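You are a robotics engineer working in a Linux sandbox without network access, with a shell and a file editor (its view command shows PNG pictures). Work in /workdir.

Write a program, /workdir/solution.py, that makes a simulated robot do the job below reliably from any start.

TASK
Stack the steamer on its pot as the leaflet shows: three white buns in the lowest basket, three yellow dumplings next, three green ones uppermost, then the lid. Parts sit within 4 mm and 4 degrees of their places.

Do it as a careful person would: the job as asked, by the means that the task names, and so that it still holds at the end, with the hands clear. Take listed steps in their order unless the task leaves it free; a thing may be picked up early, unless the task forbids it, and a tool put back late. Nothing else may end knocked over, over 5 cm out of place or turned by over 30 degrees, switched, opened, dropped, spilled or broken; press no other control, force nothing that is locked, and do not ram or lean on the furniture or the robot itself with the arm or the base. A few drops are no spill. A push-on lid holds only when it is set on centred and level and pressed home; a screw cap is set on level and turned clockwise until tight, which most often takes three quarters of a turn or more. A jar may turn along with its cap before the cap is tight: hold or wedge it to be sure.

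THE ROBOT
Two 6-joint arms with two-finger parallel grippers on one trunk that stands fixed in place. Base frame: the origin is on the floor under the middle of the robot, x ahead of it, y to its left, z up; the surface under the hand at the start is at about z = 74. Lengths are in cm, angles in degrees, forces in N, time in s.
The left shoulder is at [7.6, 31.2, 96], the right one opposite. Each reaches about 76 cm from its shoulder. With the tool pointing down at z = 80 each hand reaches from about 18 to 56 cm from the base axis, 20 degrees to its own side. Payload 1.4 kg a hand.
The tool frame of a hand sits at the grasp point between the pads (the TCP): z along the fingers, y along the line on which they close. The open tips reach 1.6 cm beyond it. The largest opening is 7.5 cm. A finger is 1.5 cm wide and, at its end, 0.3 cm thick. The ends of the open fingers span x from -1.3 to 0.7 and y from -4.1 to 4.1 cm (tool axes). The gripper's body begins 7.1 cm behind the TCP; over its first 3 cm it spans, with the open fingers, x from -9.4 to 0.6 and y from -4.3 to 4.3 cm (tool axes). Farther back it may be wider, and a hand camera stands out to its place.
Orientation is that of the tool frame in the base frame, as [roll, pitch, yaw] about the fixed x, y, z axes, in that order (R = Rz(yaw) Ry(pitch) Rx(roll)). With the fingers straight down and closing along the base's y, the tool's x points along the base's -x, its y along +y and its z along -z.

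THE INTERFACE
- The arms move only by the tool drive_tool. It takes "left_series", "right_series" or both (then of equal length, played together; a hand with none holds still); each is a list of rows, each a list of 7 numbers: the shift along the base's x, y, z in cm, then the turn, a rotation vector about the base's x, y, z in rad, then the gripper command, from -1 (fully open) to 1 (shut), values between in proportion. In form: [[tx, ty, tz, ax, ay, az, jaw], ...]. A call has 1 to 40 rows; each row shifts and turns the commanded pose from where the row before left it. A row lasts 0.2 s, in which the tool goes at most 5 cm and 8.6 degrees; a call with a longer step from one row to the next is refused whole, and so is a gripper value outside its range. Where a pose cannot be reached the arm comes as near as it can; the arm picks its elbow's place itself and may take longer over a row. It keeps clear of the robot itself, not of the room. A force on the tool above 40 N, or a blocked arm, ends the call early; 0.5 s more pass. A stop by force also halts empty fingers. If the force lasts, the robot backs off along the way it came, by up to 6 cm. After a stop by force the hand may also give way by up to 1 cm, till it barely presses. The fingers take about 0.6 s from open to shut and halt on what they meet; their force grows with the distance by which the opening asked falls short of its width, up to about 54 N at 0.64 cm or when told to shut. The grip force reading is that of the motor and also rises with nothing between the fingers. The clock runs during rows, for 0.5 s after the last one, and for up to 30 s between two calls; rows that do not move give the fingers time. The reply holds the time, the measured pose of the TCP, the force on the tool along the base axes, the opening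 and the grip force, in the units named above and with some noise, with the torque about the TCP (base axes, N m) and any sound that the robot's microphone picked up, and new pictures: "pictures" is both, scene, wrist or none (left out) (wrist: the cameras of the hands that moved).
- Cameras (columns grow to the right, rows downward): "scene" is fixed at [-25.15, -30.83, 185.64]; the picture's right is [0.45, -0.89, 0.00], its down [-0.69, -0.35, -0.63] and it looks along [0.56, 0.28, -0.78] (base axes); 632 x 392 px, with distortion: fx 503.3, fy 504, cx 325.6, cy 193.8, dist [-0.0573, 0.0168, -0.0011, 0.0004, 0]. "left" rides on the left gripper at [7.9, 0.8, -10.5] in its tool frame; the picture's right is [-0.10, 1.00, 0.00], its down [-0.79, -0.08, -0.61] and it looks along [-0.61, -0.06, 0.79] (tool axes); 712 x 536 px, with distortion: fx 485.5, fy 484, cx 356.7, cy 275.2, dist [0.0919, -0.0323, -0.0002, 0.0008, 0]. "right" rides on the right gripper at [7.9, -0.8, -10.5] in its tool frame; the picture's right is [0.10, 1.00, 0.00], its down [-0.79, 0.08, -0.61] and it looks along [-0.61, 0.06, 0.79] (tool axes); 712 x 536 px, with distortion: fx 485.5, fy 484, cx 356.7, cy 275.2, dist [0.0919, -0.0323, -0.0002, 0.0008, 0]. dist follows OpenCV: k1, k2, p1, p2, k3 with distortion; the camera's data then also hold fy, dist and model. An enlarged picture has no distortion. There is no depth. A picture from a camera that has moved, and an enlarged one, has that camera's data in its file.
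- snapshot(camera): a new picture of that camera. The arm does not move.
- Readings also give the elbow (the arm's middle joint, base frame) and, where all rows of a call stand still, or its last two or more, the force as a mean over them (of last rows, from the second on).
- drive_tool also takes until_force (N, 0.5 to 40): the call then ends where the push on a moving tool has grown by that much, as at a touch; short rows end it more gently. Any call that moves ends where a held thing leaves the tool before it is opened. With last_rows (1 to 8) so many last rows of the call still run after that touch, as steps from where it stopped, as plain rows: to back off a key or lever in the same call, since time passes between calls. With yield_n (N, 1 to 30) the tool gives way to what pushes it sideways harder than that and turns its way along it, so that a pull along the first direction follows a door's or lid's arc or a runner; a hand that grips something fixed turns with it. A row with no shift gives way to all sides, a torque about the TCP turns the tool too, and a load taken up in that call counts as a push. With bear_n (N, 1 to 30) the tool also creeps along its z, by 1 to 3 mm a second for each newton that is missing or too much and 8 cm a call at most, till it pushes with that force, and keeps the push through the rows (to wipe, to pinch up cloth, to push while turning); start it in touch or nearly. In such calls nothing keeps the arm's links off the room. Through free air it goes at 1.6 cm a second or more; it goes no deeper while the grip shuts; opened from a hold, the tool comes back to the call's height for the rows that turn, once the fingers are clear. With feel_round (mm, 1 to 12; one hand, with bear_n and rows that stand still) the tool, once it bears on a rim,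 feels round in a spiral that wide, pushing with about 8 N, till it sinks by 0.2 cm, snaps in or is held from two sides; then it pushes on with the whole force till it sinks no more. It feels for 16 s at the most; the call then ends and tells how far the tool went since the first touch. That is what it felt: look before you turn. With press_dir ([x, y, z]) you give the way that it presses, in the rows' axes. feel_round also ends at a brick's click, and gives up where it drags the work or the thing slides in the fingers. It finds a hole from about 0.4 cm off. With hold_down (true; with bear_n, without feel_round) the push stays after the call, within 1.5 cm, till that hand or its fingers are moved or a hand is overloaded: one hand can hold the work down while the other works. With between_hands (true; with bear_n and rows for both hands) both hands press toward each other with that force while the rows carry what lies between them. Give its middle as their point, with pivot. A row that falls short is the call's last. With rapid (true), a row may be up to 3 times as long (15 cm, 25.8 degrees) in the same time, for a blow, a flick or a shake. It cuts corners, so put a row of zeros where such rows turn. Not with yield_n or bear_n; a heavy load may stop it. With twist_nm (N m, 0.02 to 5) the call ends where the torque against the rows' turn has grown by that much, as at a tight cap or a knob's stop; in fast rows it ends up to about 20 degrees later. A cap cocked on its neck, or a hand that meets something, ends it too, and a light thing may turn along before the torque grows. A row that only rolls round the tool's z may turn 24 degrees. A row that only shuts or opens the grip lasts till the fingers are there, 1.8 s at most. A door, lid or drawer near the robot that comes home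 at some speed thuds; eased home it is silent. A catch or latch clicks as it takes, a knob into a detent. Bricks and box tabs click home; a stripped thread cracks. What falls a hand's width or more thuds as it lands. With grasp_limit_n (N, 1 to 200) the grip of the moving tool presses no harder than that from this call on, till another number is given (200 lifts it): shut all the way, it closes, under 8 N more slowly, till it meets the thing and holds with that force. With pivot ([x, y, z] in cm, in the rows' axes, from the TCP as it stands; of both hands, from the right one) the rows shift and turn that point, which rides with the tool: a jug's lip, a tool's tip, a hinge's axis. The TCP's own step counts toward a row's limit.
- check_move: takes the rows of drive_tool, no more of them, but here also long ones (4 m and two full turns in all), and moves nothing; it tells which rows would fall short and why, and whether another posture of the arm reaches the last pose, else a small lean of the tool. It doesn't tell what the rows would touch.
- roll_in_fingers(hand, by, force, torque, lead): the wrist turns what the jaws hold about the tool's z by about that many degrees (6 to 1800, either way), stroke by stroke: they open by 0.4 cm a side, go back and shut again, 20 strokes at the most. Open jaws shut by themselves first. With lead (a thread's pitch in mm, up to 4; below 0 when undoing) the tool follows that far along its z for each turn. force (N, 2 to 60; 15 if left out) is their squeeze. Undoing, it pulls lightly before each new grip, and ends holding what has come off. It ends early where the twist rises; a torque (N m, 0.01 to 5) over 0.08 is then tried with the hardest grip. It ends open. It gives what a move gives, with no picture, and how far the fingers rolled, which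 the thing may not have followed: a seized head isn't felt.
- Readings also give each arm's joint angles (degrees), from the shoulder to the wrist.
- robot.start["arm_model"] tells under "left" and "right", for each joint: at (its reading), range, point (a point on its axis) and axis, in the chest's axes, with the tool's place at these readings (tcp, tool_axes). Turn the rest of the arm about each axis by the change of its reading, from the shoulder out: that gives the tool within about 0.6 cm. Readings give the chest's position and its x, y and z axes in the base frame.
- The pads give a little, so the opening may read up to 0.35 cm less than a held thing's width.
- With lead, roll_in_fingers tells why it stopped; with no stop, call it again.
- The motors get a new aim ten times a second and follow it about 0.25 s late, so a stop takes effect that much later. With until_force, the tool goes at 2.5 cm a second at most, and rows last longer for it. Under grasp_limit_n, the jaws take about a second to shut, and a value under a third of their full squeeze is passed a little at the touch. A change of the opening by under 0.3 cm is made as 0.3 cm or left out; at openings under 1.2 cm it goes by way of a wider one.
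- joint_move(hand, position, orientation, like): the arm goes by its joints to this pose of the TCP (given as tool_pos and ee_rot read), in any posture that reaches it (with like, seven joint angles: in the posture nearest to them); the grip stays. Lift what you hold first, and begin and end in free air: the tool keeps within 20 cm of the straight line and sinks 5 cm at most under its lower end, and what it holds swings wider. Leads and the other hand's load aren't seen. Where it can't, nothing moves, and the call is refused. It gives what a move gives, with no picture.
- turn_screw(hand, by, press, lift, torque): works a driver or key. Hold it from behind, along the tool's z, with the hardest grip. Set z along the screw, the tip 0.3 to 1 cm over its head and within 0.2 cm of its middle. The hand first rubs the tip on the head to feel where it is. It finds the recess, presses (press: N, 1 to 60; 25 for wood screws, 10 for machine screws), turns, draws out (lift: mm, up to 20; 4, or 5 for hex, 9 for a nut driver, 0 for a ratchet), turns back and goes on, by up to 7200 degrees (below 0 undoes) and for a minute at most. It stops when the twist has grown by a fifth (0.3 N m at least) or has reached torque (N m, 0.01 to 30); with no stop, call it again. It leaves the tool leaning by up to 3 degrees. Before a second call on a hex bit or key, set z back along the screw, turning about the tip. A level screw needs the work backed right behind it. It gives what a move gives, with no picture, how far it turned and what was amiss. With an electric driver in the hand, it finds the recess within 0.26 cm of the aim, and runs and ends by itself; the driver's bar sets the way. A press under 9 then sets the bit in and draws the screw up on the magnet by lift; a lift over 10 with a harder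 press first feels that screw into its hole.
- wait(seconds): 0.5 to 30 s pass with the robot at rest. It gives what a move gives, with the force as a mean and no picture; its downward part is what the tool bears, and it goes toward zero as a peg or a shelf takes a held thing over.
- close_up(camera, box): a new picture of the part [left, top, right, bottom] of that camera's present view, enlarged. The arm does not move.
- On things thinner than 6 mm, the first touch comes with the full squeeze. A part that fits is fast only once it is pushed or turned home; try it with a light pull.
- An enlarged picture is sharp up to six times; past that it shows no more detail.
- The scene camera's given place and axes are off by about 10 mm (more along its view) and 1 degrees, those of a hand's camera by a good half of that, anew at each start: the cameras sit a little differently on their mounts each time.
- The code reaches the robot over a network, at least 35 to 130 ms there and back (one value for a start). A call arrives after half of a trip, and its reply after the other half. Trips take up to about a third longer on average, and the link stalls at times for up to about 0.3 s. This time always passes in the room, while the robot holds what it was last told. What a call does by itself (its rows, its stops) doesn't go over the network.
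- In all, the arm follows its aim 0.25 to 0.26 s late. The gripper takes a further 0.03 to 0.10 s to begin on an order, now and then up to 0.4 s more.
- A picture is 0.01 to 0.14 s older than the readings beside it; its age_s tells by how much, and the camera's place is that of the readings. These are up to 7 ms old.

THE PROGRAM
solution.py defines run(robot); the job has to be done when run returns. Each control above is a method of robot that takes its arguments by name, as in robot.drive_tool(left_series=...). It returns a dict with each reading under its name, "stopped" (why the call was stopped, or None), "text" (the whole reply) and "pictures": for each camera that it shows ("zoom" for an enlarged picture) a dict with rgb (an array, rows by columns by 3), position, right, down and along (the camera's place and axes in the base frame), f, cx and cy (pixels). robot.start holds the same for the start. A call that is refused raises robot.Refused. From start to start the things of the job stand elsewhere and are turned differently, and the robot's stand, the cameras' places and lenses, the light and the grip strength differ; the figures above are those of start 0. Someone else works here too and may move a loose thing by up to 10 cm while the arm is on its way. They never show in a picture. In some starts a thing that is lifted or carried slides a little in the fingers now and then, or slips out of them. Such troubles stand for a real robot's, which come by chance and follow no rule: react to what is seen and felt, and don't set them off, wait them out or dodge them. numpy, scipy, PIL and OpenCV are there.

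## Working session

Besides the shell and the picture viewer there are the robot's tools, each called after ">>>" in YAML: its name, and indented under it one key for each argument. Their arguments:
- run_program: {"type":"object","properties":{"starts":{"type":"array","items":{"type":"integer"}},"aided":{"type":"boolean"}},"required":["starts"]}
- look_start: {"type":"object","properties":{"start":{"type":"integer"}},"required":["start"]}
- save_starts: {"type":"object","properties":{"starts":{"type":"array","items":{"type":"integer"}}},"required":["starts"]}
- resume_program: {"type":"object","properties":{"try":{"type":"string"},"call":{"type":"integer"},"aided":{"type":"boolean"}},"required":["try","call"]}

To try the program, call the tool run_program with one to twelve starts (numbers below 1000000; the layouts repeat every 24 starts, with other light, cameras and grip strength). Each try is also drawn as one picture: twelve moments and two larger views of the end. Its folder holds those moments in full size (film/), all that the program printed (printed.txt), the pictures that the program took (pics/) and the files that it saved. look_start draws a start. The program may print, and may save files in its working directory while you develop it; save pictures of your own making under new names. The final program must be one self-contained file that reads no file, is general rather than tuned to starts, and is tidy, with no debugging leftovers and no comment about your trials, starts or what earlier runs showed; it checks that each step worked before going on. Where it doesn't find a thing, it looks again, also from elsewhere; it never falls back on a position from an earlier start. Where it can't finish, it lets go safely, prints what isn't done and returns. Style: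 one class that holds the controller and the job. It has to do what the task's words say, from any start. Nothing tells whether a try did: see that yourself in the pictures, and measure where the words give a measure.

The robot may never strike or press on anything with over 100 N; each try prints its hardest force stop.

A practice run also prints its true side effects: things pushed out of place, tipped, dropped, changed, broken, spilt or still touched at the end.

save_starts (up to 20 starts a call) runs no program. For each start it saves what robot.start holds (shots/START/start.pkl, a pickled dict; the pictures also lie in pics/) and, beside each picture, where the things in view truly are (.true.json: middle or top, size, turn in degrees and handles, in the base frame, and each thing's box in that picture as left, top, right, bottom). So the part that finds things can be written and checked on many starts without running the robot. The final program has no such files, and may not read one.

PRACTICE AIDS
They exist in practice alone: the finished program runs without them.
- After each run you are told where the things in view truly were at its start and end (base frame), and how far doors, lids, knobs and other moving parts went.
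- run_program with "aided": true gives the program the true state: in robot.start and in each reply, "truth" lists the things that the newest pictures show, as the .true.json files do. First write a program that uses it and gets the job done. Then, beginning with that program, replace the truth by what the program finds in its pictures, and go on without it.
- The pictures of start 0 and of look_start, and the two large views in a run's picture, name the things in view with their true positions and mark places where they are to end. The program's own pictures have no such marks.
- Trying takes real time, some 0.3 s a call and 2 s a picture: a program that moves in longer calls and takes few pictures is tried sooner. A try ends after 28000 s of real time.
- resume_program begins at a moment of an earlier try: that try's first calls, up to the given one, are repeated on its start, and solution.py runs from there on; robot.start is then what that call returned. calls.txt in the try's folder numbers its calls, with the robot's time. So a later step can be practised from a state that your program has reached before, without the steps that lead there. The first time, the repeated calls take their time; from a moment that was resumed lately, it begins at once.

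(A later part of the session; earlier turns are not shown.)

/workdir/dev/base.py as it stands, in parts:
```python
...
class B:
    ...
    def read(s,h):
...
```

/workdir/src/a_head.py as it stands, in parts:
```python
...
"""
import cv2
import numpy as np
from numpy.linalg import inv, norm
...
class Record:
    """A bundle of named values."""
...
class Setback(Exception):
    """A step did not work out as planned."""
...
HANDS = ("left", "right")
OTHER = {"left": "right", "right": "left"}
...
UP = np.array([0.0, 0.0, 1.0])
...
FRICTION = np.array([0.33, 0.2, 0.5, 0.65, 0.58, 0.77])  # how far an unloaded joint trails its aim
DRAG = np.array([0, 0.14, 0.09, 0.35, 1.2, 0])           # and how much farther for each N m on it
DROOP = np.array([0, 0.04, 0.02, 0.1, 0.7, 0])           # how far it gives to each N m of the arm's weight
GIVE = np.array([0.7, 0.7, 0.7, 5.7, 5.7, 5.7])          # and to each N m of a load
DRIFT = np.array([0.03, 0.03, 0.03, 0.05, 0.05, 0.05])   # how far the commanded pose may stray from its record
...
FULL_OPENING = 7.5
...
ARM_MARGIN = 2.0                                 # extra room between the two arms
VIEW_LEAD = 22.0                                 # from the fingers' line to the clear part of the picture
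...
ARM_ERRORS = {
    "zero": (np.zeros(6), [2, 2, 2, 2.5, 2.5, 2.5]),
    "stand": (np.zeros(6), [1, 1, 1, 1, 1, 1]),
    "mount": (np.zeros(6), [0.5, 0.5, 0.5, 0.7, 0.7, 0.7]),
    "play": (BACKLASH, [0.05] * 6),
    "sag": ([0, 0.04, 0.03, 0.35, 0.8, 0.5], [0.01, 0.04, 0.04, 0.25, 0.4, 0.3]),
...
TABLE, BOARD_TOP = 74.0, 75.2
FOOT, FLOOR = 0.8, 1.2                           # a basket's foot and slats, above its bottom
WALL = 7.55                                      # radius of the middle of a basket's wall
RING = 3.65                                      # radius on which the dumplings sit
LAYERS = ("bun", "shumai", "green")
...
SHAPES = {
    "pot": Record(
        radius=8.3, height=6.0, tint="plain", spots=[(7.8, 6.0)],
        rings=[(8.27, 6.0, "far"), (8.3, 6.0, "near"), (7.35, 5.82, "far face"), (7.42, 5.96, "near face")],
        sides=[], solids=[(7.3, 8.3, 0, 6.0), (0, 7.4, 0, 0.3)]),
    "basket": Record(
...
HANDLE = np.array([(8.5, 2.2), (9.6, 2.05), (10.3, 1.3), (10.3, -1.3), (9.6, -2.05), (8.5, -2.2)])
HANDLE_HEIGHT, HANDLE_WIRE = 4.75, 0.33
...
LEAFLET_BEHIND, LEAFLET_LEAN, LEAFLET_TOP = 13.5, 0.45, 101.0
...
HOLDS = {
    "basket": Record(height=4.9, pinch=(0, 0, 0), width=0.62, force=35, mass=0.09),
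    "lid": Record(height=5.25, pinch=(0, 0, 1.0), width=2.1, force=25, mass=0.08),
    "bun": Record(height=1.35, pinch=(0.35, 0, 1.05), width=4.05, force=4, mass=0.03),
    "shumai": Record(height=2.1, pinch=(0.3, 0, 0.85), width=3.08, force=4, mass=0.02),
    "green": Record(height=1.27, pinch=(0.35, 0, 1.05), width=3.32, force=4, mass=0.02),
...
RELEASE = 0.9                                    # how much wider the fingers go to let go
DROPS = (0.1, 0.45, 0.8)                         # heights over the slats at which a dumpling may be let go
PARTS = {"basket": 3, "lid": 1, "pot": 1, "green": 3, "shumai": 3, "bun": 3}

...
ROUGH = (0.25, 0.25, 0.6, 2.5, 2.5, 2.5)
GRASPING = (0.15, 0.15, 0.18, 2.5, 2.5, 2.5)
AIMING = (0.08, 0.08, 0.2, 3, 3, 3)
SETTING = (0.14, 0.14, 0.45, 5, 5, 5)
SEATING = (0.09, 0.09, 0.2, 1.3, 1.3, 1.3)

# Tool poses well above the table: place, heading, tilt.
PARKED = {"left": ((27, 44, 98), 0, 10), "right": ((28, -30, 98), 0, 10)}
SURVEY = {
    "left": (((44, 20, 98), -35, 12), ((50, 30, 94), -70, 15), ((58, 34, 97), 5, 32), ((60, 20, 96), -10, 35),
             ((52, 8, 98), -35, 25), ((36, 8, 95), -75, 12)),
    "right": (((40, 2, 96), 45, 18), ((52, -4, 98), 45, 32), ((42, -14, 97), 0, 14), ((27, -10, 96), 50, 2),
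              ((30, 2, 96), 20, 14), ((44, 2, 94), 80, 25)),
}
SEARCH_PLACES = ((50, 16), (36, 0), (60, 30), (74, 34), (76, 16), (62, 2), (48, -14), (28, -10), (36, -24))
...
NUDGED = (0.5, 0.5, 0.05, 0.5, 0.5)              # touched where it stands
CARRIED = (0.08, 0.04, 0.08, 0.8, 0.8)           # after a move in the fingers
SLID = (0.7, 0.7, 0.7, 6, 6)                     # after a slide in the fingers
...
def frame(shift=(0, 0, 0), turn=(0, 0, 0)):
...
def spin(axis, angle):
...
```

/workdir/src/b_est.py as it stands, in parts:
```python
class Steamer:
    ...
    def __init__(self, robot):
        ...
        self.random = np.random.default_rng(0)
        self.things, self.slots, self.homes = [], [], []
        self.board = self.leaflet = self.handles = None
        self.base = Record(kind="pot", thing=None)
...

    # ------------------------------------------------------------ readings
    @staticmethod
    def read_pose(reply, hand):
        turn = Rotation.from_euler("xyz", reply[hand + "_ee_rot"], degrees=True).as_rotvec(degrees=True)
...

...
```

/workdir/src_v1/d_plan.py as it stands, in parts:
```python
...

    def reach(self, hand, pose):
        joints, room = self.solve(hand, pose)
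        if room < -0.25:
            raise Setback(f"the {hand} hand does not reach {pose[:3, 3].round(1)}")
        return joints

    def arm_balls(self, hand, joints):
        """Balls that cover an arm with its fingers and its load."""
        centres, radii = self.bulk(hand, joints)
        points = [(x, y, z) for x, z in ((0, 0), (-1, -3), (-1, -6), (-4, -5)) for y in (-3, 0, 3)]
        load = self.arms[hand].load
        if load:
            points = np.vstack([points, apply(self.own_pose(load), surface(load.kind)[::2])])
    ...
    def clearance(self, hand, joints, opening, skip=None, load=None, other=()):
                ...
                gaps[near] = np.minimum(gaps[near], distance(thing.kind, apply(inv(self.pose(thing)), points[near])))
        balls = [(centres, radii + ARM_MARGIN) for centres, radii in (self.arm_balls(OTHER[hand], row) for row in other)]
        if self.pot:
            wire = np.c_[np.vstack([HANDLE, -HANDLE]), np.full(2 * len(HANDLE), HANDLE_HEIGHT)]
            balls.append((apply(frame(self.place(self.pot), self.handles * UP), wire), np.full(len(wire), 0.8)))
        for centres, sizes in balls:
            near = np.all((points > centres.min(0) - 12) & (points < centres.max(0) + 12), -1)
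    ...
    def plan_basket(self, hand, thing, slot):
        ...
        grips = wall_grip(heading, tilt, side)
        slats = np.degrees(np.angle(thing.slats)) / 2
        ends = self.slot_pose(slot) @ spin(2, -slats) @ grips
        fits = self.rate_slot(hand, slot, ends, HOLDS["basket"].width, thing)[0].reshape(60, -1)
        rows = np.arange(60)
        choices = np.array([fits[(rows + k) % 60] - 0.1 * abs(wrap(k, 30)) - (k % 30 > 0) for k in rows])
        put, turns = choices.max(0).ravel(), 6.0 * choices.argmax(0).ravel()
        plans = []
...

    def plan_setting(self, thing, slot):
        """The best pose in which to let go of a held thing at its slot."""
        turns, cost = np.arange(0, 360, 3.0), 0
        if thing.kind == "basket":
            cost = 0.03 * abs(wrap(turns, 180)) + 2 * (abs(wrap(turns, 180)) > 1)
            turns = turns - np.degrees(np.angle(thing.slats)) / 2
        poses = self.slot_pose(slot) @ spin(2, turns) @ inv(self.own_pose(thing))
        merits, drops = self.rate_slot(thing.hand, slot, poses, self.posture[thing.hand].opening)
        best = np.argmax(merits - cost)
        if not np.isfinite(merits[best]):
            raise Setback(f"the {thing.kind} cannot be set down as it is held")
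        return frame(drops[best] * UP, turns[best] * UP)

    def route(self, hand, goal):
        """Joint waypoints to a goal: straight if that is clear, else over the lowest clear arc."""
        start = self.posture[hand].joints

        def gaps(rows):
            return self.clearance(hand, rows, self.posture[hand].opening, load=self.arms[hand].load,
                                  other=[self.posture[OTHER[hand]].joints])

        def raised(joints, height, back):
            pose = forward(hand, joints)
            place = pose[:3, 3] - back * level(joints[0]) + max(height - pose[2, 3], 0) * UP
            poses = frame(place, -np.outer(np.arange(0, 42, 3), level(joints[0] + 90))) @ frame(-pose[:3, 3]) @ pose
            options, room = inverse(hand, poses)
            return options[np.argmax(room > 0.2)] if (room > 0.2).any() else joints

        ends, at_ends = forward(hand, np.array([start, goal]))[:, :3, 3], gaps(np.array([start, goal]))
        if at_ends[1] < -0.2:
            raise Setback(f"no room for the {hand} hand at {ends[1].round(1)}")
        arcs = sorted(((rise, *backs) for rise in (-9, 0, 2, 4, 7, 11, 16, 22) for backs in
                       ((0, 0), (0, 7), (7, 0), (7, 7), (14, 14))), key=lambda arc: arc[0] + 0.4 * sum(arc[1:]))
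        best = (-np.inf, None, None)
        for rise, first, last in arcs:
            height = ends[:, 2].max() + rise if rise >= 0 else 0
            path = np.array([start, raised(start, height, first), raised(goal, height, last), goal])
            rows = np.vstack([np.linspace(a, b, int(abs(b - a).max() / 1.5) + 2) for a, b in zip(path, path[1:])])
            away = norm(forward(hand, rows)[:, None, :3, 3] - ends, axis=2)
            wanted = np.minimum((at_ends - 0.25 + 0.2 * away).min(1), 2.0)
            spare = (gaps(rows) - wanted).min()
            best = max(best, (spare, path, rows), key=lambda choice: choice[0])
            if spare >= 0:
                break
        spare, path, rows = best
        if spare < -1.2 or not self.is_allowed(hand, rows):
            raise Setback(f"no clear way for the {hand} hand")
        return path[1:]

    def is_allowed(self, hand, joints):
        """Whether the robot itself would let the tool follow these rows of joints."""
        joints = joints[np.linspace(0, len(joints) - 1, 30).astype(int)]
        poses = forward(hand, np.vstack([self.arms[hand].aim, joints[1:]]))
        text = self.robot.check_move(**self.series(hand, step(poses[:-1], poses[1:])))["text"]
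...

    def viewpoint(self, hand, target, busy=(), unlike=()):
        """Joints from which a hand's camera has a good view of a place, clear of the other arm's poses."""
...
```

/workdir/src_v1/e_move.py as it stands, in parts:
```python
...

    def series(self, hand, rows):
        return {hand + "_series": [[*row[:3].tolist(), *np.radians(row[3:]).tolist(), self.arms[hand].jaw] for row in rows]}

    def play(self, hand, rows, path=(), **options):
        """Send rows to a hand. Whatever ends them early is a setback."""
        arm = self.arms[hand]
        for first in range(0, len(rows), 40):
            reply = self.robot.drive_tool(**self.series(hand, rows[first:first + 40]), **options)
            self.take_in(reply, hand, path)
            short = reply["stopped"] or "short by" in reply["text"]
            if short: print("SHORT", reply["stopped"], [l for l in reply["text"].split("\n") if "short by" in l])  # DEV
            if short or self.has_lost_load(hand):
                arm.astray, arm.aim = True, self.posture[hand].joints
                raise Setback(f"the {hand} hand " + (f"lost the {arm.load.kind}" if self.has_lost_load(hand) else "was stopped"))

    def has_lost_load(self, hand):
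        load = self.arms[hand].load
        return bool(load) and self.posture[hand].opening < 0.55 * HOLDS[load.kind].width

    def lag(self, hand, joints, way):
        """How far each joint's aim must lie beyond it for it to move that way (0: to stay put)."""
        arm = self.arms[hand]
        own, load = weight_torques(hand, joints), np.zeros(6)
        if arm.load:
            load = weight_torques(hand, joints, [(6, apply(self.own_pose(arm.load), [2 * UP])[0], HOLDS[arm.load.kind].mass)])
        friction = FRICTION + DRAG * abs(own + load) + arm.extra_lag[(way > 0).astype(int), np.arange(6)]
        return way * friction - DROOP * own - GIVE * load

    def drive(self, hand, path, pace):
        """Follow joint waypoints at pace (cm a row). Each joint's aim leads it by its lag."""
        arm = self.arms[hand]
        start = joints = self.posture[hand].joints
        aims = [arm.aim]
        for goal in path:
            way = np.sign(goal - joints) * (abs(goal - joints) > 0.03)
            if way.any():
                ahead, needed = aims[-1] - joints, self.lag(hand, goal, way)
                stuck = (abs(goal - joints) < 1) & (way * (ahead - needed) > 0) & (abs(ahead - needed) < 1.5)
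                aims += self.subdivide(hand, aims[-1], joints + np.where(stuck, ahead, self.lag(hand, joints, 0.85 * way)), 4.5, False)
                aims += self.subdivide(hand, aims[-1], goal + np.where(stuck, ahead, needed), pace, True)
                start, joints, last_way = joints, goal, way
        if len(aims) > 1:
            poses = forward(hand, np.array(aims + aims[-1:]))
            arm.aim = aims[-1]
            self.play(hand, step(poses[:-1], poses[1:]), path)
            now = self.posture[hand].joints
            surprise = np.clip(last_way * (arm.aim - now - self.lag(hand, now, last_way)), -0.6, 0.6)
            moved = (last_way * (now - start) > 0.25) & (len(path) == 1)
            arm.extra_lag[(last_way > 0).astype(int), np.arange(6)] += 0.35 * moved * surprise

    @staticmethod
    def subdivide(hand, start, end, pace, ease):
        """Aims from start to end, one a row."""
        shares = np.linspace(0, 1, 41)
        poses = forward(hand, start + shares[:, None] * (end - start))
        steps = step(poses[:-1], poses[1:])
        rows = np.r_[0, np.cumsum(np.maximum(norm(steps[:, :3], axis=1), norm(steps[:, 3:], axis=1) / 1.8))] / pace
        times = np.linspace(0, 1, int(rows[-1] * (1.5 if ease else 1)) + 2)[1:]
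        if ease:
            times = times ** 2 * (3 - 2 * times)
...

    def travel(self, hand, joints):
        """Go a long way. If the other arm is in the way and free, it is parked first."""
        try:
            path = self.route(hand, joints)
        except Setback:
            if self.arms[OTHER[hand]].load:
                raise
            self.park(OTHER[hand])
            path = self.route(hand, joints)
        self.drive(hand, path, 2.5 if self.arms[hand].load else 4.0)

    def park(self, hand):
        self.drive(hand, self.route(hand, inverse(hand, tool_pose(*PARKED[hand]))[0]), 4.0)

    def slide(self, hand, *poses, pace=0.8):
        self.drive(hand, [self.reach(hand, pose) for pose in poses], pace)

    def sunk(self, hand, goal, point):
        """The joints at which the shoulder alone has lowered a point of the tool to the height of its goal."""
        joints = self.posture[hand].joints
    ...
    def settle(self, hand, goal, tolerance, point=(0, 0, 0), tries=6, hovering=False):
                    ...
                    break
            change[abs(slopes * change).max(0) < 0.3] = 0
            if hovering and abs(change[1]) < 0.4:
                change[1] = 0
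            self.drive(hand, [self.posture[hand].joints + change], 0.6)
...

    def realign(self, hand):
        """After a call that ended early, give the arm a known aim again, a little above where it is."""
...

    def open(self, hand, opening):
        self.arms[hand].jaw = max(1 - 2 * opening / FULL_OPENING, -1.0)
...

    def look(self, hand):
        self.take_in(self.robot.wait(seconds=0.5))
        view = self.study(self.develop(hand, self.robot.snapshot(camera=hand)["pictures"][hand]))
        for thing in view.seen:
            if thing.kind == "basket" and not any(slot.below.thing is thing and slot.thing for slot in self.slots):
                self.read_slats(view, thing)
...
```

```bash
cd /workdir && python - <<'EOF'
def sub(path, old, new, count=1):
    s=open(path).read()
    assert s.count(old)>=1, (path, old[:60])
    open(path,'w').write(s.replace(old,new,count))
def between(path, a, b, new):
    s=open(path).read(); i=s.index(a); j=s.index(b,i+1) if b else len(s)
    open(path,'w').write(s[:i]+new+s[j:])
A='src/a_head.py'; D='src/d_plan.py'; E='src/e_move.py'
sub(A,'''PARTS = {"basket": 3''','''LIFT = 3.5                                       # how far above its grip a hand is clear of a part
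PARTS = {"basket": 3''')
sub(A,'''# Tool poses well above''','''# How far a placed part may be off: sideways, in height, in tilt and in the turn of its slats.
SOFT_LIMITS, LIMITS, TASK_LIMITS = (0.28, 0.4, 10, 1), (0.24, 0.25, 2.5, 2), (0.4, 0.4, 4, 4)

# Tool poses well above''')
between(D,'    def reach(self','    def arm_balls','''    def reach(self, hand, pose):
        joints, room = self.solve(hand, pose)
        if room < -0.25:
            raise Setback(f"the {hand} hand does not reach {pose[:3, 3].round(1)}")
        return joints

    def over(self, hand, pose, height):
        """A tool pose a height above another, tipped up as far as the arm's stretch needs."""
        poses = above(hand, pose, height, np.linspace(0, 3 * height, 9))
        return poses[np.argmax(np.minimum(self.solve(hand, poses)[1], 0.5))]

''')
sub(D,'''        balls = [(centres, radii + ARM_MARGIN) for centres, radii in (self.arm_balls(OTHER[hand], row) for row in other)]
        if self.pot:
            wire = np.c_[np.vstack([HANDLE, -HANDLE]), np.full(2 * len(HANDLE), HANDLE_HEIGHT)]
            balls.append((apply(frame(self.place(self.pot), self.handles * UP), wire), np.full(len(wire), 0.8)))
''','''        balls = [(centres, sizes + ARM_MARGIN) for centres, sizes in (self.arm_balls(OTHER[hand], j) for j in other)]
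        if self.base.thing:
            wire = np.c_[np.vstack([HANDLE, -HANDLE]), np.full(2 * len(HANDLE), HANDLE_HEIGHT)]
            balls.append((apply(frame(self.place(self.base.thing), self.handles * UP), wire), np.full(len(wire), 0.8)))
''')
sub(D,'''        slats = np.degrees(np.angle(thing.slats)) / 2
        ends = self.slot_pose(slot) @ spin(2, -slats) @ grips
''','''        slats = self.handles + wrap(self.slat_bearing(thing) - self.handles, 180) - bearing(self.pose(thing)[:3, 0])
        ends = self.slot_pose(slot) @ spin(2, -slats) @ grips
''')
sub(D,'''        choices = np.array([fits[(rows + k) % 60] - 0.1 * abs(wrap(k, 30)) - (k % 30 > 0) for k in rows])
''','''        choices = np.array([fits[(rows + k) % 60] - 0.1 * abs(wrap(k, 30)) - (k % 30 > 0) - (k > 0) for k in rows])
''')
between(D,'    def plan_setting(self','    def route(self','''    def plan_setting(self, thing, slot):
        """The best pose, relative to its slot, in which to let go of a held thing. A dumpling may be tipped."""
        turns = np.arange(0, 360, 3.0)
        cost = 0.002 * abs(wrap(self.handles + turns - bearing(self.pose(thing)[:3, 0])))
        if thing.kind == "basket":
            cost = 0.03 * abs(wrap(turns, 180)) + 2 * (abs(wrap(turns, 180)) > 1)
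            turns = turns - thing.slats
        tips = [np.eye(4), *frame(0.15 * UP, 6 * level(np.arange(0, 360, 60)))] if thing.kind in LAYERS else [np.eye(4)]
        best = (-np.inf, None)
        for i, tip in enumerate(tips):
            settings = spin(2, turns) @ tip
            poses = self.slot_pose(slot) @ settings @ inv(self.own_pose(thing))
            merits, drops = self.rate_slot(thing.hand, slot, poses, self.posture[thing.hand].opening)
            merits -= cost + 0.4 * (i > 0)
            k = merits.argmax()
            best = max(best, (merits[k], frame(drops[k] * UP) @ settings[k]), key=lambda choice: choice[0])
            if best[0] > 0.6:
                break
        print("   setting merit %.2f" % best[0], best[1] is not None and step(np.eye(4), best[1]).round(2), "held", step(np.eye(4), self.own_pose(thing)).round(2))  # DEV
        if best[1] is None:
            raise Setback(f"the {thing.kind} cannot be set down as it is held")
        return best[1]

''')
between(D,'    def route(self','    def is_allowed','''    def route(self, hand, goal):
        """Joint waypoints to a goal: straight if that is clear, else over the lowest clear arc."""
        start = self.posture[hand].joints

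        def gaps(rows):
            return self.clearance(hand, rows, self.posture[hand].opening, load=self.arms[hand].load,
                                  other=[self.posture[OTHER[hand]].joints])

        def raised(joints, height, back):
            pose = forward(hand, joints)
            place = pose[:3, 3] - back * level(joints[0]) + max(height - pose[2, 3], 0) * UP
            poses = frame(place, -np.outer(np.arange(0, 42, 3), level(joints[0] + 90))) @ frame(-pose[:3, 3]) @ pose
            options, room = inverse(hand, poses)
            return options[np.argmax(room > 0.2)] if (room > 0.2).any() else joints

        ends, at_ends = forward(hand, np.array([start, goal]))[:, :3, 3], gaps(np.array([start, goal]))
        if at_ends[1] < 0:
            raise Setback(f"no room for the {hand} hand at {ends[1].round(1)}")
        arcs = sorted(((rise, *backs) for rise in (-9, 0, 2, 4, 7, 11, 16, 22) for backs in
                       ((0, 0), (0, 7), (7, 0), (7, 7), (14, 14))), key=lambda arc: arc[0] + 0.4 * sum(arc[1:]))
        fair = []
        for rise, first, last in arcs:
            height = ends[:, 2].max() + rise if rise >= 0 else 0
            path = np.array([start, raised(start, height, first), raised(goal, height, last), goal])
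            rows = np.vstack([np.linspace(a, b, int(abs(b - a).max() / 1.2) + 2) for a, b in zip(path, path[1:])])
            away = norm(forward(hand, rows)[:, None, :3, 3] - ends, axis=2)
            wanted, found = np.minimum((at_ends - 0.25 + 0.2 * away).min(1), 2.2), gaps(rows)
            spare = (found - wanted).min()
            if spare >= 0 and self.is_allowed(hand, rows):
                print("   route", hand[0], rise, first, last, "ends", at_ends.round(1), "least %.1f" % found.min())  # DEV
                return path[1:]
            if spare < 0 and (found > np.minimum(wanted, 1.2) - 0.2).all():
                fair.append((spare, path, rows))
        for _, path, rows in sorted(fair, key=lambda choice: -choice[0])[:3]:
            if self.is_allowed(hand, rows):
                print("   route fair", hand[0], round(_, 2), "ends", at_ends.round(1), "least %.1f" % gaps(rows).min())  # DEV
                return path[1:]
        raise Setback(f"no clear way for the {hand} hand")

''')
between(D,'    def viewpoint(self',None,'''    def viewpoint(self, hand, target, steepness, busy=(), unlike=()):
        """Joints from which a hand's camera has a good view of a place, clear of the other arm's poses."""
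        heading, slant, span, roll = grid(bearing(target - shoulder(hand)) + np.arange(-72, 73, 12.0),
                                          steepness + np.arange(-35, 15, 7.0), (25, 29, 33, 38, 44),
                                          np.arange(-120, 121, 30.0))
        sights = tool_pose(target, heading, 90 - slant) @ frame(-np.outer(span, UP), np.outer(roll, UP))
        lens, poses = sights[:, :3, 3], sights @ spin(1, VIEW_LEAD) @ frame(-self.mount(hand)[:3, 3])
        joints, room = self.solve(hand, poses)
        merit = (-abs(slant - steepness) / 8 - abs(span - 28) / 8 - abs(joints[:, 4:]).sum(1) / 200
                 - abs(joints - self.posture[hand].joints).max(1) / 200)
        for used in unlike:
            merit -= 3 * (norm(lens - used, axis=1) < 12)
        some = np.flatnonzero((room > 0.8) & (poses[:, 2, 3] > TABLE + 12) & (slant > 10))
        some = some[np.argsort(-merit[some])[:600]]
        if len(some):
            other = [self.posture[OTHER[hand]].joints, *busy]
            merit = merit[some] + 3 * np.minimum(self.clearance(hand, joints[some], FULL_OPENING, other=other) - 3, 0)
            for row in busy or other:
                centres, radii = self.arm_balls(OTHER[hand], row)
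                for spot in target + 6 * level(np.arange(0, 360, 45.0)):
                    along = np.maximum(unit(lens[some] - spot) @ (centres - spot).T, 0)
                    hit = (norm(centres - spot, axis=1) ** 2 - along ** 2 < radii ** 2).any(1)
                    merit -= 0.4 * hit / max(len(busy), 1)
            k = some[merit.argmax()]; print("   viewpoint", hand[0], "merit %.1f" % merit.max(), "heading %.0f" % heading[k], "slant", slant[k], "span", span[k], "roll", roll[k])  # DEV
            if merit.max() > -7:
                return joints[some[merit.argmax()]]
        raise Setback(f"the {hand} camera has no view of {target.round(1)}")

''')
# ---- moving
between(E,'    def series(self','    def has_lost_load','''    def series(self, hand, rows):
        jaw = self.arms[hand].jaw
        return {hand + "_series": [[*row[:3].tolist(), *np.radians(row[3:]).tolist(), jaw] for row in rows]}

    def play(self, hand, rows, path=(), **options):
        """Send rows to a hand. Whatever ends them early is a setback."""
        for first in range(0, len(rows), 40):
            reply = self.robot.drive_tool(**self.series(hand, rows[first:first + 40]), **options)
            self.take_in(reply, hand, path)
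            short = reply["stopped"] or "short by" in reply["text"]
            if short: print("SHORT", self.robot.n, reply["stopped"], [l for l in reply["text"].split("\\n") if "short by" in l])  # DEV
            if self.has_lost_load(hand):
                thing, self.arms[hand].load = self.arms[hand].load, None
                self.realign(hand, reply)
                self.lose(thing)
                raise Setback(f"the {thing.kind} slipped out of the {hand} hand")
            if short:
                self.realign(hand, reply)
                raise Setback(f"the {hand} hand was stopped")

    def realign(self, hand, reply):
        """After a call that ended early, give the arm a known aim again, at which it stays where it is."""
        joints = self.posture[hand].joints
        self.arms[hand].aim = joints + self.lag(hand, joints, np.zeros(6))
        pose = forward(hand, self.arms[hand].aim)
        angles = Rotation.from_matrix(pose[:3, :3]).as_euler("xyz", degrees=True)
        with suppress(self.robot.Refused):
            self.take_in(self.robot.joint_move(hand=hand, position=pose[:3, 3].tolist(), orientation=angles.tolist(),
                                               like=list(reply[hand + "_joint angles"])))

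''')
between(E,'    def lag(self','    @staticmethod\n    def subdivide','''    def lag(self, hand, joints, way):
        """How far each joint's aim must lie beyond it for it to move that way (0: to stay put)."""
        arm = self.arms[hand]
        own, load = weight_torques(hand, joints), np.zeros(6)
        if arm.load:
            centre = apply(self.own_pose(arm.load), [2 * UP])[0]
            load = weight_torques(hand, joints, [(6, centre, HOLDS[arm.load.kind].mass)])
        friction = FRICTION + DRAG * abs(own + load) + arm.extra_lag[(way > 0).astype(int), np.arange(6)]
        return way * friction - DROOP * own - GIVE * load

    def learn_lag(self, hand, way):
        """Explain where the joints that moved have stopped: by a drift of the commanded pose, else by friction."""
        arm, joints = self.arms[hand], self.posture[hand].joints
        surprise = abs(way) * np.clip(arm.aim - joints - self.lag(hand, joints, way), -3, 3)
        drifts = inv(step(forward(hand, arm.aim), forward(hand, arm.aim + 0.01 * np.eye(6))).T / 0.01) * DRIFT
        felt = drifts * abs(way)[:, None]
        drift = drifts @ felt.T @ np.linalg.solve(felt @ felt.T + 0.3 ** 2 * np.eye(6), surprise)
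        arm.aim = arm.aim - drift
        arm.extra_lag[(way > 0).astype(int), np.arange(6)] += 0.25 * np.clip(way * (surprise - drift), -0.6, 0.6)

    def drive(self, hand, path, pace):
        """Follow joint waypoints at pace (cm a row). Each joint's aim leads it by its lag."""
        arm = self.arms[hand]
        start = joints = self.posture[hand].joints
        aims = [arm.aim]
        for goal in path:
            way = np.sign(goal - joints) * (abs(goal - joints) > 0.03)
            if way.any():
                ahead, needed = aims[-1] - joints, self.lag(hand, goal, way)
                stuck = (abs(goal - joints) < 1) & (way * (ahead - needed) > 0) & (abs(ahead - needed) < 1.5)
                taut = joints + np.where(stuck, ahead, self.lag(hand, joints, 0.85 * way))
                aims += self.subdivide(hand, aims[-1], taut, 4.5, ease=False)
                aims += self.subdivide(hand, taut, goal + np.where(stuck, ahead, needed), pace, ease=True)
                start, joints = joints, goal
        if len(aims) > 1:
            poses = forward(hand, np.array(aims + aims[-1:]))
            arm.aim = aims[-1]
            self.play(hand, step(poses[:-1], poses[1:]), path)
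            moved = self.posture[hand].joints - start
            self.learn_lag(hand, np.sign(moved) * (abs(moved) > (0.25 if len(path) == 1 else 1.5)))

''')
between(E,'    def travel(self','    def sunk(self','''    def travel(self, hand, joints):
        """Go a long way. If the other arm is in the way and free, it is parked first."""
        try:
            path = self.route(hand, joints)
        except Setback:
            if self.arms[OTHER[hand]].load:
                raise
            self.park(OTHER[hand])
            path = self.route(hand, joints)
        self.drive(hand, path, 2.5 if self.arms[hand].load else 4.0)

    def park(self, hand):
        self.drive(hand, self.route(hand, inverse(hand, tool_pose(*PARKED[hand]))[0]), 4.0)

    def slide(self, hand, *poses):
        """Go a short way, slowly and straight."""
        self.drive(hand, self.solve(hand, np.array(poses))[0], 0.8)

''')
between(E,'    def realign(self, hand):','    def open(self','')
between(E,'    def look(self',None,'''    def look(self, hand):
        self.take_in(self.robot.wait(seconds=0.5))
        return self.study(self.develop(hand, self.robot.snapshot(camera=hand)["pictures"][hand]))

''')
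sub(E,'''            change[abs(slopes * change).max(0) < 0.3] = 0
''','''            change[abs(slopes * change).max(0) < 0.3] = 0
            change *= min(1, 5 / (abs(change).max() + 1e-9))
''')
sub(A,'import cv2\n','from contextlib import suppress\n\nimport cv2\n')
open('src/f_job.py','w').write('''    # ------------------------------------------------------------ surveying
    def survey(self):
        """Look over the table from both sides, learn the arms' errors and find all parts."""
        views = []
        for hand in HANDS:
            self.drive(hand, [inverse(hand, tool_pose(*PARKED[hand]))[0]], 4.0)
        for hand in HANDS:
            for pose in SURVEY[hand]:
                self.drive(hand, [inverse(hand, tool_pose(*pose))[0]], 4.0)
                views.append(self.look(hand))
            self.drive(hand, [inverse(hand, tool_pose(*PARKED[hand]))[0]], 4.0)
        now = self.posture
        for hand in HANDS:
            self.learn_fingertips([view for view in views if view.hand == hand])
        self.rough_in(views)
        self.covariance *= 3
        for hand in HANDS:
            self.learn_fingertips([view for view in views if view.hand == hand])
        for view in views:
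            self.enter(view)
        self.find_board(views)
        for kind, count in PARTS.items():
            self.discover(kind, views, count)
        for view in views:
            self.study(view)
        self.assume(now)
        self.homes = [(thing.kind, self.place(thing)) for thing in self.things if thing.kind != "pot"]
        self.take_pot(views if self.of_kind("pot") else self.seek("pot"))
        self.leaflet = frame(self.place(self.base.thing), self.handles * UP) @ frame((0, -LEAFLET_BEHIND, 0))

    def take_pot(self, views):
        """Make the pot that these views show the base of the stack."""
        self.base.thing, now = self.of_kind("pot")[0], self.posture
        self.handles = self.read_handles(views, self.base.thing)
        self.assume(now)

    def of_kind(self, kind):
        return [thing for thing in self.things if thing.kind == kind]

    def lose(self, thing):
        """Strike off a thing that is not where it was thought to be."""
        self.last_places[thing.kind] = self.place(thing)
        self.things.remove(thing)
        for slot in (self.base, *self.slots):
            if slot.thing is thing:
                slot.thing = None

    def seek(self, kind):
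        """Look for a missing part: round the place where it was, then all over the table. Returns the views."""
        targets = [(np.array([x, y, TABLE]), np.inf) for x, y in SEARCH_PLACES]
        if kind in self.last_places:
            place = self.last_places.pop(kind)
            below = [self.place(t)[2] for t in self.things if norm((self.place(t) - place)[:2]) < WALL]
            targets[:0] = [(np.array([*place[:2], max(below, default=TABLE) + 2]), 16)] * 3
        views = []
        for target, reach in targets:
            last = views[-1].hand if views else None
            hand = min(HANDS, key=lambda name: norm(target - shoulder(name)) + 15 * (name == last))
            try:
                self.travel(hand, self.viewpoint(hand, target, 60, unlike=[view.pose[:3, 3] for view in views]))
            except Setback as setback:
                print(setback)
                continue
            views.append(self.look(hand))
            now = self.posture
            found = len(views) > 1 and self.discover(kind, views, PARTS[kind] - len(self.of_kind(kind)), target, reach)
            for view in views if found else ():
                self.study(view)
            self.assume(now)
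            if found:
                return views
        raise Setback(f"a {kind} is not to be found")

    # ------------------------------------------------------------ the leaflet
    def lay_out(self):
        """The leaflet's steps, each a list of slots to fill."""
        def slot(kind, below, offset=(0, 0, 0)):
            lift = 5.8 if kind in LAYERS else FOOT + 3.0
            self.slots.append(Record(kind=kind, below=below, offset=offset, lift=lift, thing=None, tries=0))
            return self.slots[-1]

        steps, below = [], self.base
        for kind in LAYERS:
            below = slot("basket", below)
            steps += [[below], [slot(kind, below, RING * level(angle)) for angle in (-90, 30, 150)]]
        return steps + [[slot("lid", below)]]

    def slot_places(self, slot):
        """Where a slot's part belongs, as told by the part below it and as told by the pot."""
        below = slot.below.thing
        middle = self.place(below) + (FLOOR if slot.kind in LAYERS else SHAPES[below.kind].height - FOOT) * UP
        turn = wrap(self.slat_bearing(below) - self.handles, 180) if below.kind == "basket" else 0
        bases = frame([middle, (*self.place(self.base.thing)[:2], middle[2])], np.outer(self.handles + np.r_[turn, 0], UP))
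        return apply(bases, [slot.offset])[:, 0]

    def slot_pose(self, slot):
        """The pose to aim at: between the two places, as far as the play of a seat allows."""
        near, far = self.slot_places(slot)
        return frame(near + unit(far - near) * min(0.5 * norm(far - near), 0.12), self.handles * UP)

    def misfit(self, slot):
        """How far a slot's part is off: sideways, in height, in tilt and in the turn of its slats."""
        pose = self.pose(slot.thing)
        off = pose[:3, 3] - self.slot_places(slot)
        turn = wrap(self.slat_bearing(slot.thing) - self.handles, 180) if slot.kind == "basket" else 0
        return np.array([norm(off[:, :2], axis=1).max(), abs(off[0, 2]), np.degrees(norm(pose[:2, 2])), abs(turn)])

    def is_right(self, slot):
        """Whether a placed part is to stay. The limits widen with each new try."""
        limits = np.array(SOFT_LIMITS if slot.kind in LAYERS else LIMITS)
        return (self.misfit(slot) < limits * (0.9 + 0.1 * slot.tries)).all()

    # ------------------------------------------------------------ picking and placing
    def lift_for(self, thing):
        """How far above its grip the hand must be to clear a thing, and the basket that it may lie in."""
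        within = any(norm((self.place(thing) - self.place(basket))[:2]) < WALL for basket in self.of_kind("basket"))
        return 5.8 if within and thing.kind in LAYERS else LIFT

    def confirm(self, hand, thing):
        """Look whether a thing and its loose neighbours are still where they were."""
        self.look(hand)
        placed = [slot.thing for slot in self.slots]
        for other in self.things:
            loose = other is thing or not (other in placed or self.riders(other))
            if loose and other.misses and norm(self.place(other) - self.place(thing)) < 15:
                self.lose(other)
                raise Setback(f"a {other.kind} is no longer where it was")

    def inspect(self, thing, hands):
        """Measure how a thing lies in the hand, where it may have slid."""
        self.loosen(thing, CARRIED)
        seen = [thing in self.look(hand).seen for hand in hands]
        if thing.misses and not any(seen):
            raise Setback(f"the {thing.kind} is not seen in the {thing.hand} hand")

    def pick(self, thing, plan):
        hand, lift, hold = plan.hand, self.lift_for(thing), HOLDS[thing.kind]
        arm = self.arms[hand]

        def goal(height):
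            return self.over(hand, self.pose(thing) @ plan.grip, height)

        self.open(hand, plan.opening)
        self.travel(hand, self.reach(hand, goal(lift)))
        thing.misses = 0
        self.confirm(hand, thing)
        self.settle(hand, goal(lift), ROUGH, tries=3)
        arm.retreat = lift
        self.slide(hand, goal(0.9))
        self.confirm(hand, thing)
        self.settle(hand, goal(0), GRASPING, hovering=True)
        self.settle(hand, goal(0), GRASPING)
        stood = self.pose(thing)
        width = self.close(hand, hold.force)
        print("closed", thing.kind, width, step(self.tool(hand), goal(0)).round(2))  # DEV
        if abs(width - hold.width) > 0.35:
            self.open(hand, plan.opening)
            self.loosen(thing, NUDGED)
            raise Setback(f"the fingers missed the {thing.kind}")
        for slot in self.slots:
            if slot.thing is thing:
                slot.thing = None
        held = inv(self.tool(hand)) @ stood @ plan.tipping
        held[1, 3] -= (held @ inv(plan.tipping) @ plan.grip)[1, 3]
        self.reset(thing, held, SLID if thing.kind == "basket" else (0.08, 0.05, 0.08, 2, 2), hand)
        thing.slats_doubt += 4 ** 2
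        arm.load = thing
        if thing.kind in LAYERS:
            depth = np.r_[0.06 * (inv(held) @ self.mount(hand))[:3, 3], 0, 0, 0]
            self.forget(arm.errors["illusion"], np.diag(ARM_ERRORS["illusion"][1]) ** 2 + np.outer(depth, depth))
            self.look(hand)
        self.withdraw(hand)

    def put(self, thing, slot, post):
        """Carry the held thing to its slot and let go there, while the other hand watches from its post."""
        hand, observer = thing.hand, OTHER[thing.hand]

        def goal(height):
            return self.over(hand, self.slot_pose(slot) @ setting @ inv(self.own_pose(thing)), height)

        def settle(height, tolerance, **options):
            return self.settle(hand, goal(height), tolerance, self.own_pose(thing)[:3, 3], **options)

        def lower(height):
            sunk = self.sunk(hand, frame(height * UP) @ goal(0), self.own_pose(thing)[:3, 3])
            self.drive(hand, [sunk], 0.3)

        setting = self.plan_setting(thing, slot)
        for _ in range(3):
            self.travel(hand, self.reach(hand, goal(slot.lift + 0.5)))
            if abs(self.posture[observer].joints - post).max() > 5:
                self.travel(observer, post)
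            self.inspect(thing, (hand, observer))
            if slot.below.thing.misses > 1:
                raise Setback(f"the {slot.below.kind} is no longer where it was")
            setting = self.plan_setting(thing, slot)
            if norm(step(self.tool(hand), goal(slot.lift))) < 10:
                break
        settle(slot.lift, ROUGH)
        self.arms[hand].retreat = slot.lift
        if thing.kind in LAYERS:
            self.slide(hand, goal(1.0))
            settle(0, AIMING, hovering=True)
            lower(0)
            settle(0, SETTING, tries=3)
        else:
            for _ in range(4):
                self.slide(hand, goal(FOOT + 0.8))
                self.inspect(thing, (observer,))
                setting = self.plan_setting(thing, slot)
                settle(0, SEATING, hovering=True)
                lower(-0.3)
                self.inspect(thing, (observer,))
                error = step(self.slot_pose(slot), self.pose(thing))
                turn = wrap(self.slat_bearing(thing) - self.handles, 180) if thing.kind == "basket" else 0
                print("seated?", error.round(2), round(turn, 1))  # DEV
                if error[2] < 0.3 and norm(error[:2]) < 0.2 and abs(turn) < 1.5:
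                    break
        self.release(hand, self.slot_pose(slot)[2, 3], slot)

    def release(self, hand, height, slot=None):
        """Let go of what a hand holds, which then rests at a height, and draw the hand away."""
        thing = self.arms[hand].load
        self.leave(thing, height, (0.15, 0.15, 0.03, 0.5, 0.5) if thing.kind in LAYERS else (0.2, 0.2, 0.25, 2, 2))
        thing.slats_doubt += 2 ** 2
        if slot:
            slot.thing = thing
            slot.tries += 1
            self.loosen(slot.below.thing, (0.04, 0.04, 0, 0, 0))
        self.open(hand, self.posture[hand].opening + RELEASE)
        self.withdraw(hand)

    def withdraw(self, hand):
        """Take the hand up out of what it is in. Empty fingers are first drawn back along their length."""
        arm = self.arms[hand]
        height, arm.retreat = arm.retreat, 0
        if height and arm.load:
            self.slide(hand, self.over(hand, self.tool(hand), height))
        elif height:
            back = self.tool(hand) @ frame((0, 0, -1.5))
            self.slide(hand, self.over(hand, back, 1.2), self.over(hand, back, height))

    def put_aside(self, hand):
        """Set what a hand holds down on a free place where such a part has stood."""
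        thing = self.arms[hand].load
        homes = [place for kind, place in self.homes if (kind in LAYERS) == (thing.kind in LAYERS) and all(
            norm((self.place(other) - place)[:2]) > 0.97 * (SHAPES[other.kind].radius + SHAPES[thing.kind].radius)
            for other in self.things if other is not thing)]
        places = frame(np.reshape(homes, (-1, 1, 3)), np.outer(np.arange(0, 360, 10), UP)).reshape(-1, 4, 4)
        poses = frame(0.25 * UP) @ places @ inv(self.own_pose(thing))
        merits = self.rate(hand, poses, self.posture[hand].opening + RELEASE, LIFT)
        if not np.isfinite(merits).any():
            raise Setback(f"there is no place to set the {thing.kind} down")
        best = merits.argmax()
        self.travel(hand, self.reach(hand, self.over(hand, poses[best], LIFT)))
        self.arms[hand].retreat = LIFT
        self.slide(hand, self.over(hand, poses[best], 0.8))
        self.settle(hand, poses[best], SETTING)
        self.release(hand, places[best, 2, 3])
        self.loosen(thing, NUDGED)

    # ------------------------------------------------------------ the job
    def choose(self, slot):
        """The part for a slot, and the plan for it. One that has strayed into the basket comes first."""
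        taken = [other.thing for other in self.slots]
        free = [slot.thing] if slot.thing else [thing for thing in self.of_kind(slot.kind) if thing not in taken]
        strays = [thing for thing in free if norm((self.place(thing) - self.place(self.base.thing))[:2]) < WALL]
        options = []
        for thing in sorted(strays or free, key=lambda t: -self.place(t)[1]):
            plan = self.plan(thing, slot)
            options.append((plan.merit, thing, plan))
            print("plan", thing.kind, self.place(thing).round(1), plan.hand, round(plan.merit, 2), round(plan.opening, 1),  # DEV
                  "tilt", np.degrees(np.arccos(-plan.end[2, 2])).round(), "incline", np.degrees(np.arcsin(plan.end[2, 1])).round(), "lean", norm(step(np.eye(4), plan.tipping)[3:]).round(),  # DEV
                  "heads", bearing((self.pose(thing) @ plan.grip)[:3, 2]).round(), bearing(plan.end[:3, 2]).round())  # DEV
            if plan.merit > 0.8:
                break
        merit, thing, plan = max(options, key=lambda option: option[0])
        if not np.isfinite(merit):
            raise Setback(f"no hold was found for a {slot.kind}")
        return thing, plan

    def fill(self, slot):
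        self.recover()
        thing, plan = self.choose(slot)
        hand, observer = plan.hand, OTHER[plan.hand]
        busy = [self.solve(hand, above(hand, plan.end, height))[0] for height in (0, slot.lift + 0.5)]
        target = self.place(slot.below.thing) + 7 * UP
        post = self.viewpoint(observer, target, 22 if slot.kind in LAYERS else 50, busy)
        if abs(self.posture[observer].joints - post).max() > 5:
            self.travel(observer, post)
        self.pick(thing, plan)
        self.put(thing, slot, post)

    def review(self, slots):
        """Look at the parts of a step with both cameras, until each has been seen twice."""
        things = [slot.thing for slot in slots]
        target = np.mean([self.place(thing) for thing in things], 0) + 3 * UP
        hands = sorted(HANDS, key=lambda hand: norm(self.tool(hand)[:3, 3] - target))
        views = []
        for hand in hands * 2:
            with suppress(Setback):
                steepness = 70 if slots[0].kind in LAYERS else 55
                self.travel(hand, self.viewpoint(hand, target, steepness, unlike=[view.pose[:3, 3] for view in views]))
                views.append(self.look(hand))
            sightings = [sum(thing in view.seen for view in views) for thing in things]
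            if min(sightings) >= 2:
                break
        for slot in slots: print("reviewed", slot.kind, self.misfit(slot).round(2), sightings)  # DEV
        for thing, count in zip(things, sightings):
            if not count:
                if thing.misses:
                    self.lose(thing)
                raise Setback(f"the {thing.kind} is not seen at its place")

    def free_hands(self):
        for hand in HANDS:
            self.withdraw(hand)
            if self.arms[hand].load:
                self.put_aside(hand)

    def recover(self):
        """Get ready for a pick: the hands are free, and all parts are known."""
        self.free_hands()
        placed = [slot.thing for slot in self.slots]
        for thing in list(self.things):
            if thing.misses > 1 and thing not in placed and not self.riders(thing):
                self.lose(thing)
        for kind, count in PARTS.items():
            while len(self.of_kind(kind)) < count:
                views = self.seek(kind)
                if kind == "pot":
                    self.take_pot(views)

    def complete(self, slots):
        """Do one step of the leaflet, and mend it until it is right."""
        for _ in range(8 + 2 * len(slots)):
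            try:
                for slot in slots:
                    if not slot.thing:
                        self.fill(slot)
                self.free_hands()
                self.review(slots)
                wrong = [slot for slot in slots if not self.is_right(slot)]
                if not wrong:
                    return
                for slot in wrong:
                    self.fill(slot)
            except Setback as setback:
                print(setback)
        raise Setback(f"the step with the {slots[0].kind} did not succeed")

    def run(self):
        steps = self.lay_out()
        try:
            self.survey()
            for slots in steps:
                self.complete(slots)
        except (Setback, self.robot.Refused) as trouble:
            print("Stopped:", trouble)
        try:
            self.free_hands()
            for hand in HANDS:
                self.travel(hand, inverse(hand, tool_pose(*PARKED[hand]))[0])
        except (Setback, self.robot.Refused) as trouble:
            print("The hands are not parked:", trouble)
        undone = [slot.kind for slot in self.slots if not slot.thing or (self.misfit(slot) > TASK_LIMITS).any()]
        print("Not in place: " + ", ".join(undone) if undone else "The steamer is stacked.")


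def run(robot):
    Steamer(robot).run()
''')
sub('src/b_est.py','''        self.things, self.slots, self.homes = [], [], []
''','''        self.things, self.slots, self.homes, self.last_places = [], [], [], {}
''')
EOF
cd dev && sed -i 's/th.slats=np.exp(2j\*np.radians(t\[.yaw.\]))/th.slats=t["yaw"]/; s/S.pot=S.of_kind(.pot.)\[0\]/S.pot=S.base.thing=S.of_kind("pot")[0]/' t8.py && python t8.py 0 5 9
```

```text
start 0 14
  basket [72. 38.] l merit 2.07 open 4.0 tilt 44.0 incl 0.0 lean 0.0 heads [24. 24.] room [1.53 4.07] gap [2.74] [2.48] 0.3s
  bun    [60. 22.] l merit 1.58 open 6.8 tilt 48.0 incl 0.0 lean 0.0 heads [-6. -9.] room [12.78  1.28] gap [0.76] [0.76] 2.0s
  bun    [54. 16.] l merit 0.65 open 6.8 tilt 30.0 incl 8.0 lean 0.0 heads [ 42. -27.] room [5.51 0.56] gap [0.29] [0.35] 3.2s
  bun    [41. 12.] l merit 0.93 open 6.8 tilt 51.0 incl -6.0 lean 0.0 heads [ 30. -75.] room [6.81 0.38] gap [0.45] [0.47] 4.0s
  basket [80. 16.] l merit 0.91 open 4.0 tilt 60.0 incl 0.0 lean 24.0 heads [17. 19.] room [0.85 8.25] gap [1.07] [3.05] 0.3s
  shumai [59. 29.] l merit 2.00 open 5.9 tilt 54.0 incl 0.0 lean 0.0 heads [ 0. -9.] room [10.42  2.81] gap [1.38] [1.38] 2.0s
  shumai [48. 10.] l merit 1.29 open 5.9 tilt 36.0 incl 0.0 lean 0.0 heads [-24. -51.] room [10.75  0.57] gap [1.29] [0.5] 4.4s
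  shumai [35.  6.] l merit 1.70 open 5.9 tilt 54.0 incl 0.0 lean 0.0 heads [-42. -69.] room [2.5  1.42] gap [1.38] [0.9] 3.7s
  basket [ 46. -16.] r merit 1.93 open 4.0 tilt 52.0 incl 0.0 lean 0.0 heads [60. -5.] room [7.97 1.43] gap [1.25] [2.76] 0.9s
  green  [53. 23.] l merit 0.90 open 5.1 tilt 54.0 incl -6.0 lean 0.0 heads [ -6. -63.] room [7.27 1.32] gap [0.38] [0.37] 2.0s
  green  [47. 18.] l merit 1.51 open 6.1 tilt 54.0 incl 0.0 lean 0.0 heads [-18. -21.] room [4.97 2.27] gap [0.7] [0.7] 1.6s
  green  [42.  5.] l merit 0.07 open 6.1 tilt 39.0 incl 10.0 lean 0.0 heads [ 48. -15.] room [6.32 1.59] gap [0.13] [0.04] 3.3s
  lid    [28. -8.] r merit 2.48 open 4.9 tilt 60.0 incl 0.0 lean 0.0 heads [108.  27.] room [4.36 1.69] gap [1.82] [5.11] 0.9s
start 5 14
  basket [75. 38.] l merit 1.93 open 4.0 tilt 52.0 incl 0.0 lean 0.0 heads [24. 26.] room [1.35 6.  ] gap [2.07] [2.74] 0.3s
  bun    [61. 22.] l merit 1.58 open 6.8 tilt 48.0 incl 0.0 lean 0.0 heads [-6. -9.] room [12.96  1.22] gap [0.76] [0.76] 2.0s
  bun    [55. 16.] l merit 0.64 open 6.8 tilt 30.0 incl 8.0 lean 0.0 heads [ 30. -33.] room [6.6  0.51] gap [0.26] [0.35] 3.1s
  bun    [42. 12.] l merit 0.80 open 6.8 tilt 51.0 incl -6.0 lean 0.0 heads [ 42. -75.] room [5.04 0.49] gap [0.53] [0.39] 3.8s
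  basket [81. 19.] l merit 0.83 open 4.0 tilt 60.0 incl 0.0 lean 24.0 heads [23. 14.] room [0.6  8.79] gap [1.05] [3.05] 0.3s
  shumai [60. 30.] l merit 2.01 open 5.9 tilt 54.0 incl 0.0 lean 0.0 heads [0. 3.] room [10.83  2.05] gap [1.38] [1.38] 2.0s
  shumai [49. 11.] l merit 1.50 open 5.9 tilt 36.0 incl 0.0 lean 0.0 heads [-24. -39.] room [11.19  1.72] gap [1.29] [0.5] 4.0s
  shumai [36.  6.] l merit 1.80 open 5.9 tilt 51.0 incl 0.0 lean 0.0 heads [-36. -57.] room [3.29 1.94] gap [1.36] [1.08] 3.5s
  basket [ 48. -14.] r merit 1.93 open 4.0 tilt 52.0 incl 0.0 lean 0.0 heads [60. -4.] room [8.31 1.48] gap [1.39] [2.76] 0.8s
  green  [54. 24.] l merit 0.85 open 6.1 tilt 51.0 incl -6.0 lean 0.0 heads [ 48. -63.] room [7.21 0.34] gap [0.36] [0.43] 2.0s
  green  [48. 18.] l merit 1.51 open 6.1 tilt 54.0 incl 0.0 lean 0.0 heads [-18. -21.] room [5.35 2.24] gap [0.7] [0.7] 1.6s
  green  [43.  5.] l merit 0.05 open 6.1 tilt 39.0 incl 10.0 lean 0.0 heads [ 48. -15.] room [6.33 1.56] gap [0.13] [0.03] 3.5s
  lid    [26. -9.] r merit 2.47 open 4.9 tilt 60.0 incl 0.0 lean 0.0 heads [108.  27.] room [4.33 1.69] gap [1.77] [5.1] 0.9s
start 9 14
  basket [73. 36.] l merit 2.07 open 4.0 tilt 44.0 incl 0.0 lean 0.0 heads [-24. -20.] room [1.22 1.37] gap [2.08] [2.48] 0.3s
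  bun    [61. 23.] l merit 1.58 open 6.8 tilt 48.0 incl 0.0 lean 0.0 heads [ -6. -33.] room [13.05  1.46] gap [0.76] [0.76] 2.0s
  bun    [55. 17.] l merit 0.71 open 6.8 tilt 30.0 incl 8.0 lean 0.0 heads [ 54. -33.] room [3.64 0.43] gap [0.34] [0.35] 3.0s
  bun    [42. 13.] l merit 0.62 open 6.8 tilt 51.0 incl -12.0 lean 0.0 heads [ 36. -69.] room [5.58 1.55] gap [0.27] [0.18] 3.7s
  basket [79. 18.] l merit 1.25 open 4.0 tilt 60.0 incl 0.0 lean 16.0 heads [27. 16.] room [0.95 8.6 ] gap [1.18] [3.05] 0.4s
  shumai [59. 30.] l merit 2.01 open 5.9 tilt 54.0 incl 0.0 lean 0.0 heads [0. 3.] room [10.71  1.96] gap [1.38] [1.38] 2.0s
  shumai [49. 12.] l merit 1.45 open 5.9 tilt 36.0 incl 0.0 lean 0.0 heads [-24. -39.] room [10.89  1.68] gap [1.29] [0.44] 4.4s
  shumai [36.  7.] l merit 1.79 open 5.9 tilt 54.0 incl 0.0 lean 0.0 heads [-36. -63.] room [2.46 2.08] gap [1.38] [1.04] 4.1s
  basket [ 47. -16.] r merit 1.93 open 4.0 tilt 52.0 incl 0.0 lean 0.0 heads [48. 10.] room [9.51 1.4 ] gap [1.63] [2.76] 0.4s
  green  [53. 24.] l merit 1.47 open 6.1 tilt 51.0 incl 0.0 lean 0.0 heads [-6. -3.] room [8.05 1.41] gap [0.69] [0.66] 1.7s
  green  [48. 19.] l merit 0.17 open 6.1 tilt 36.0 incl 0.0 lean 0.0 heads [ 78. -21.] room [1.73 0.83] gap [0.65] [0.02] 2.9s
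  green  [43.  6.] l merit 1.50 open 6.1 tilt 54.0 incl 0.0 lean 0.0 heads [-36. -51.] room [5.79 1.9 ] gap [0.7] [0.7] 2.9s
  lid    [28. -9.] r merit 2.49 open 4.9 tilt 60.0 incl 0.0 lean 0.0 heads [102.  27.] room [4.44 1.69] gap [1.87] [5.16] 0.9s
```

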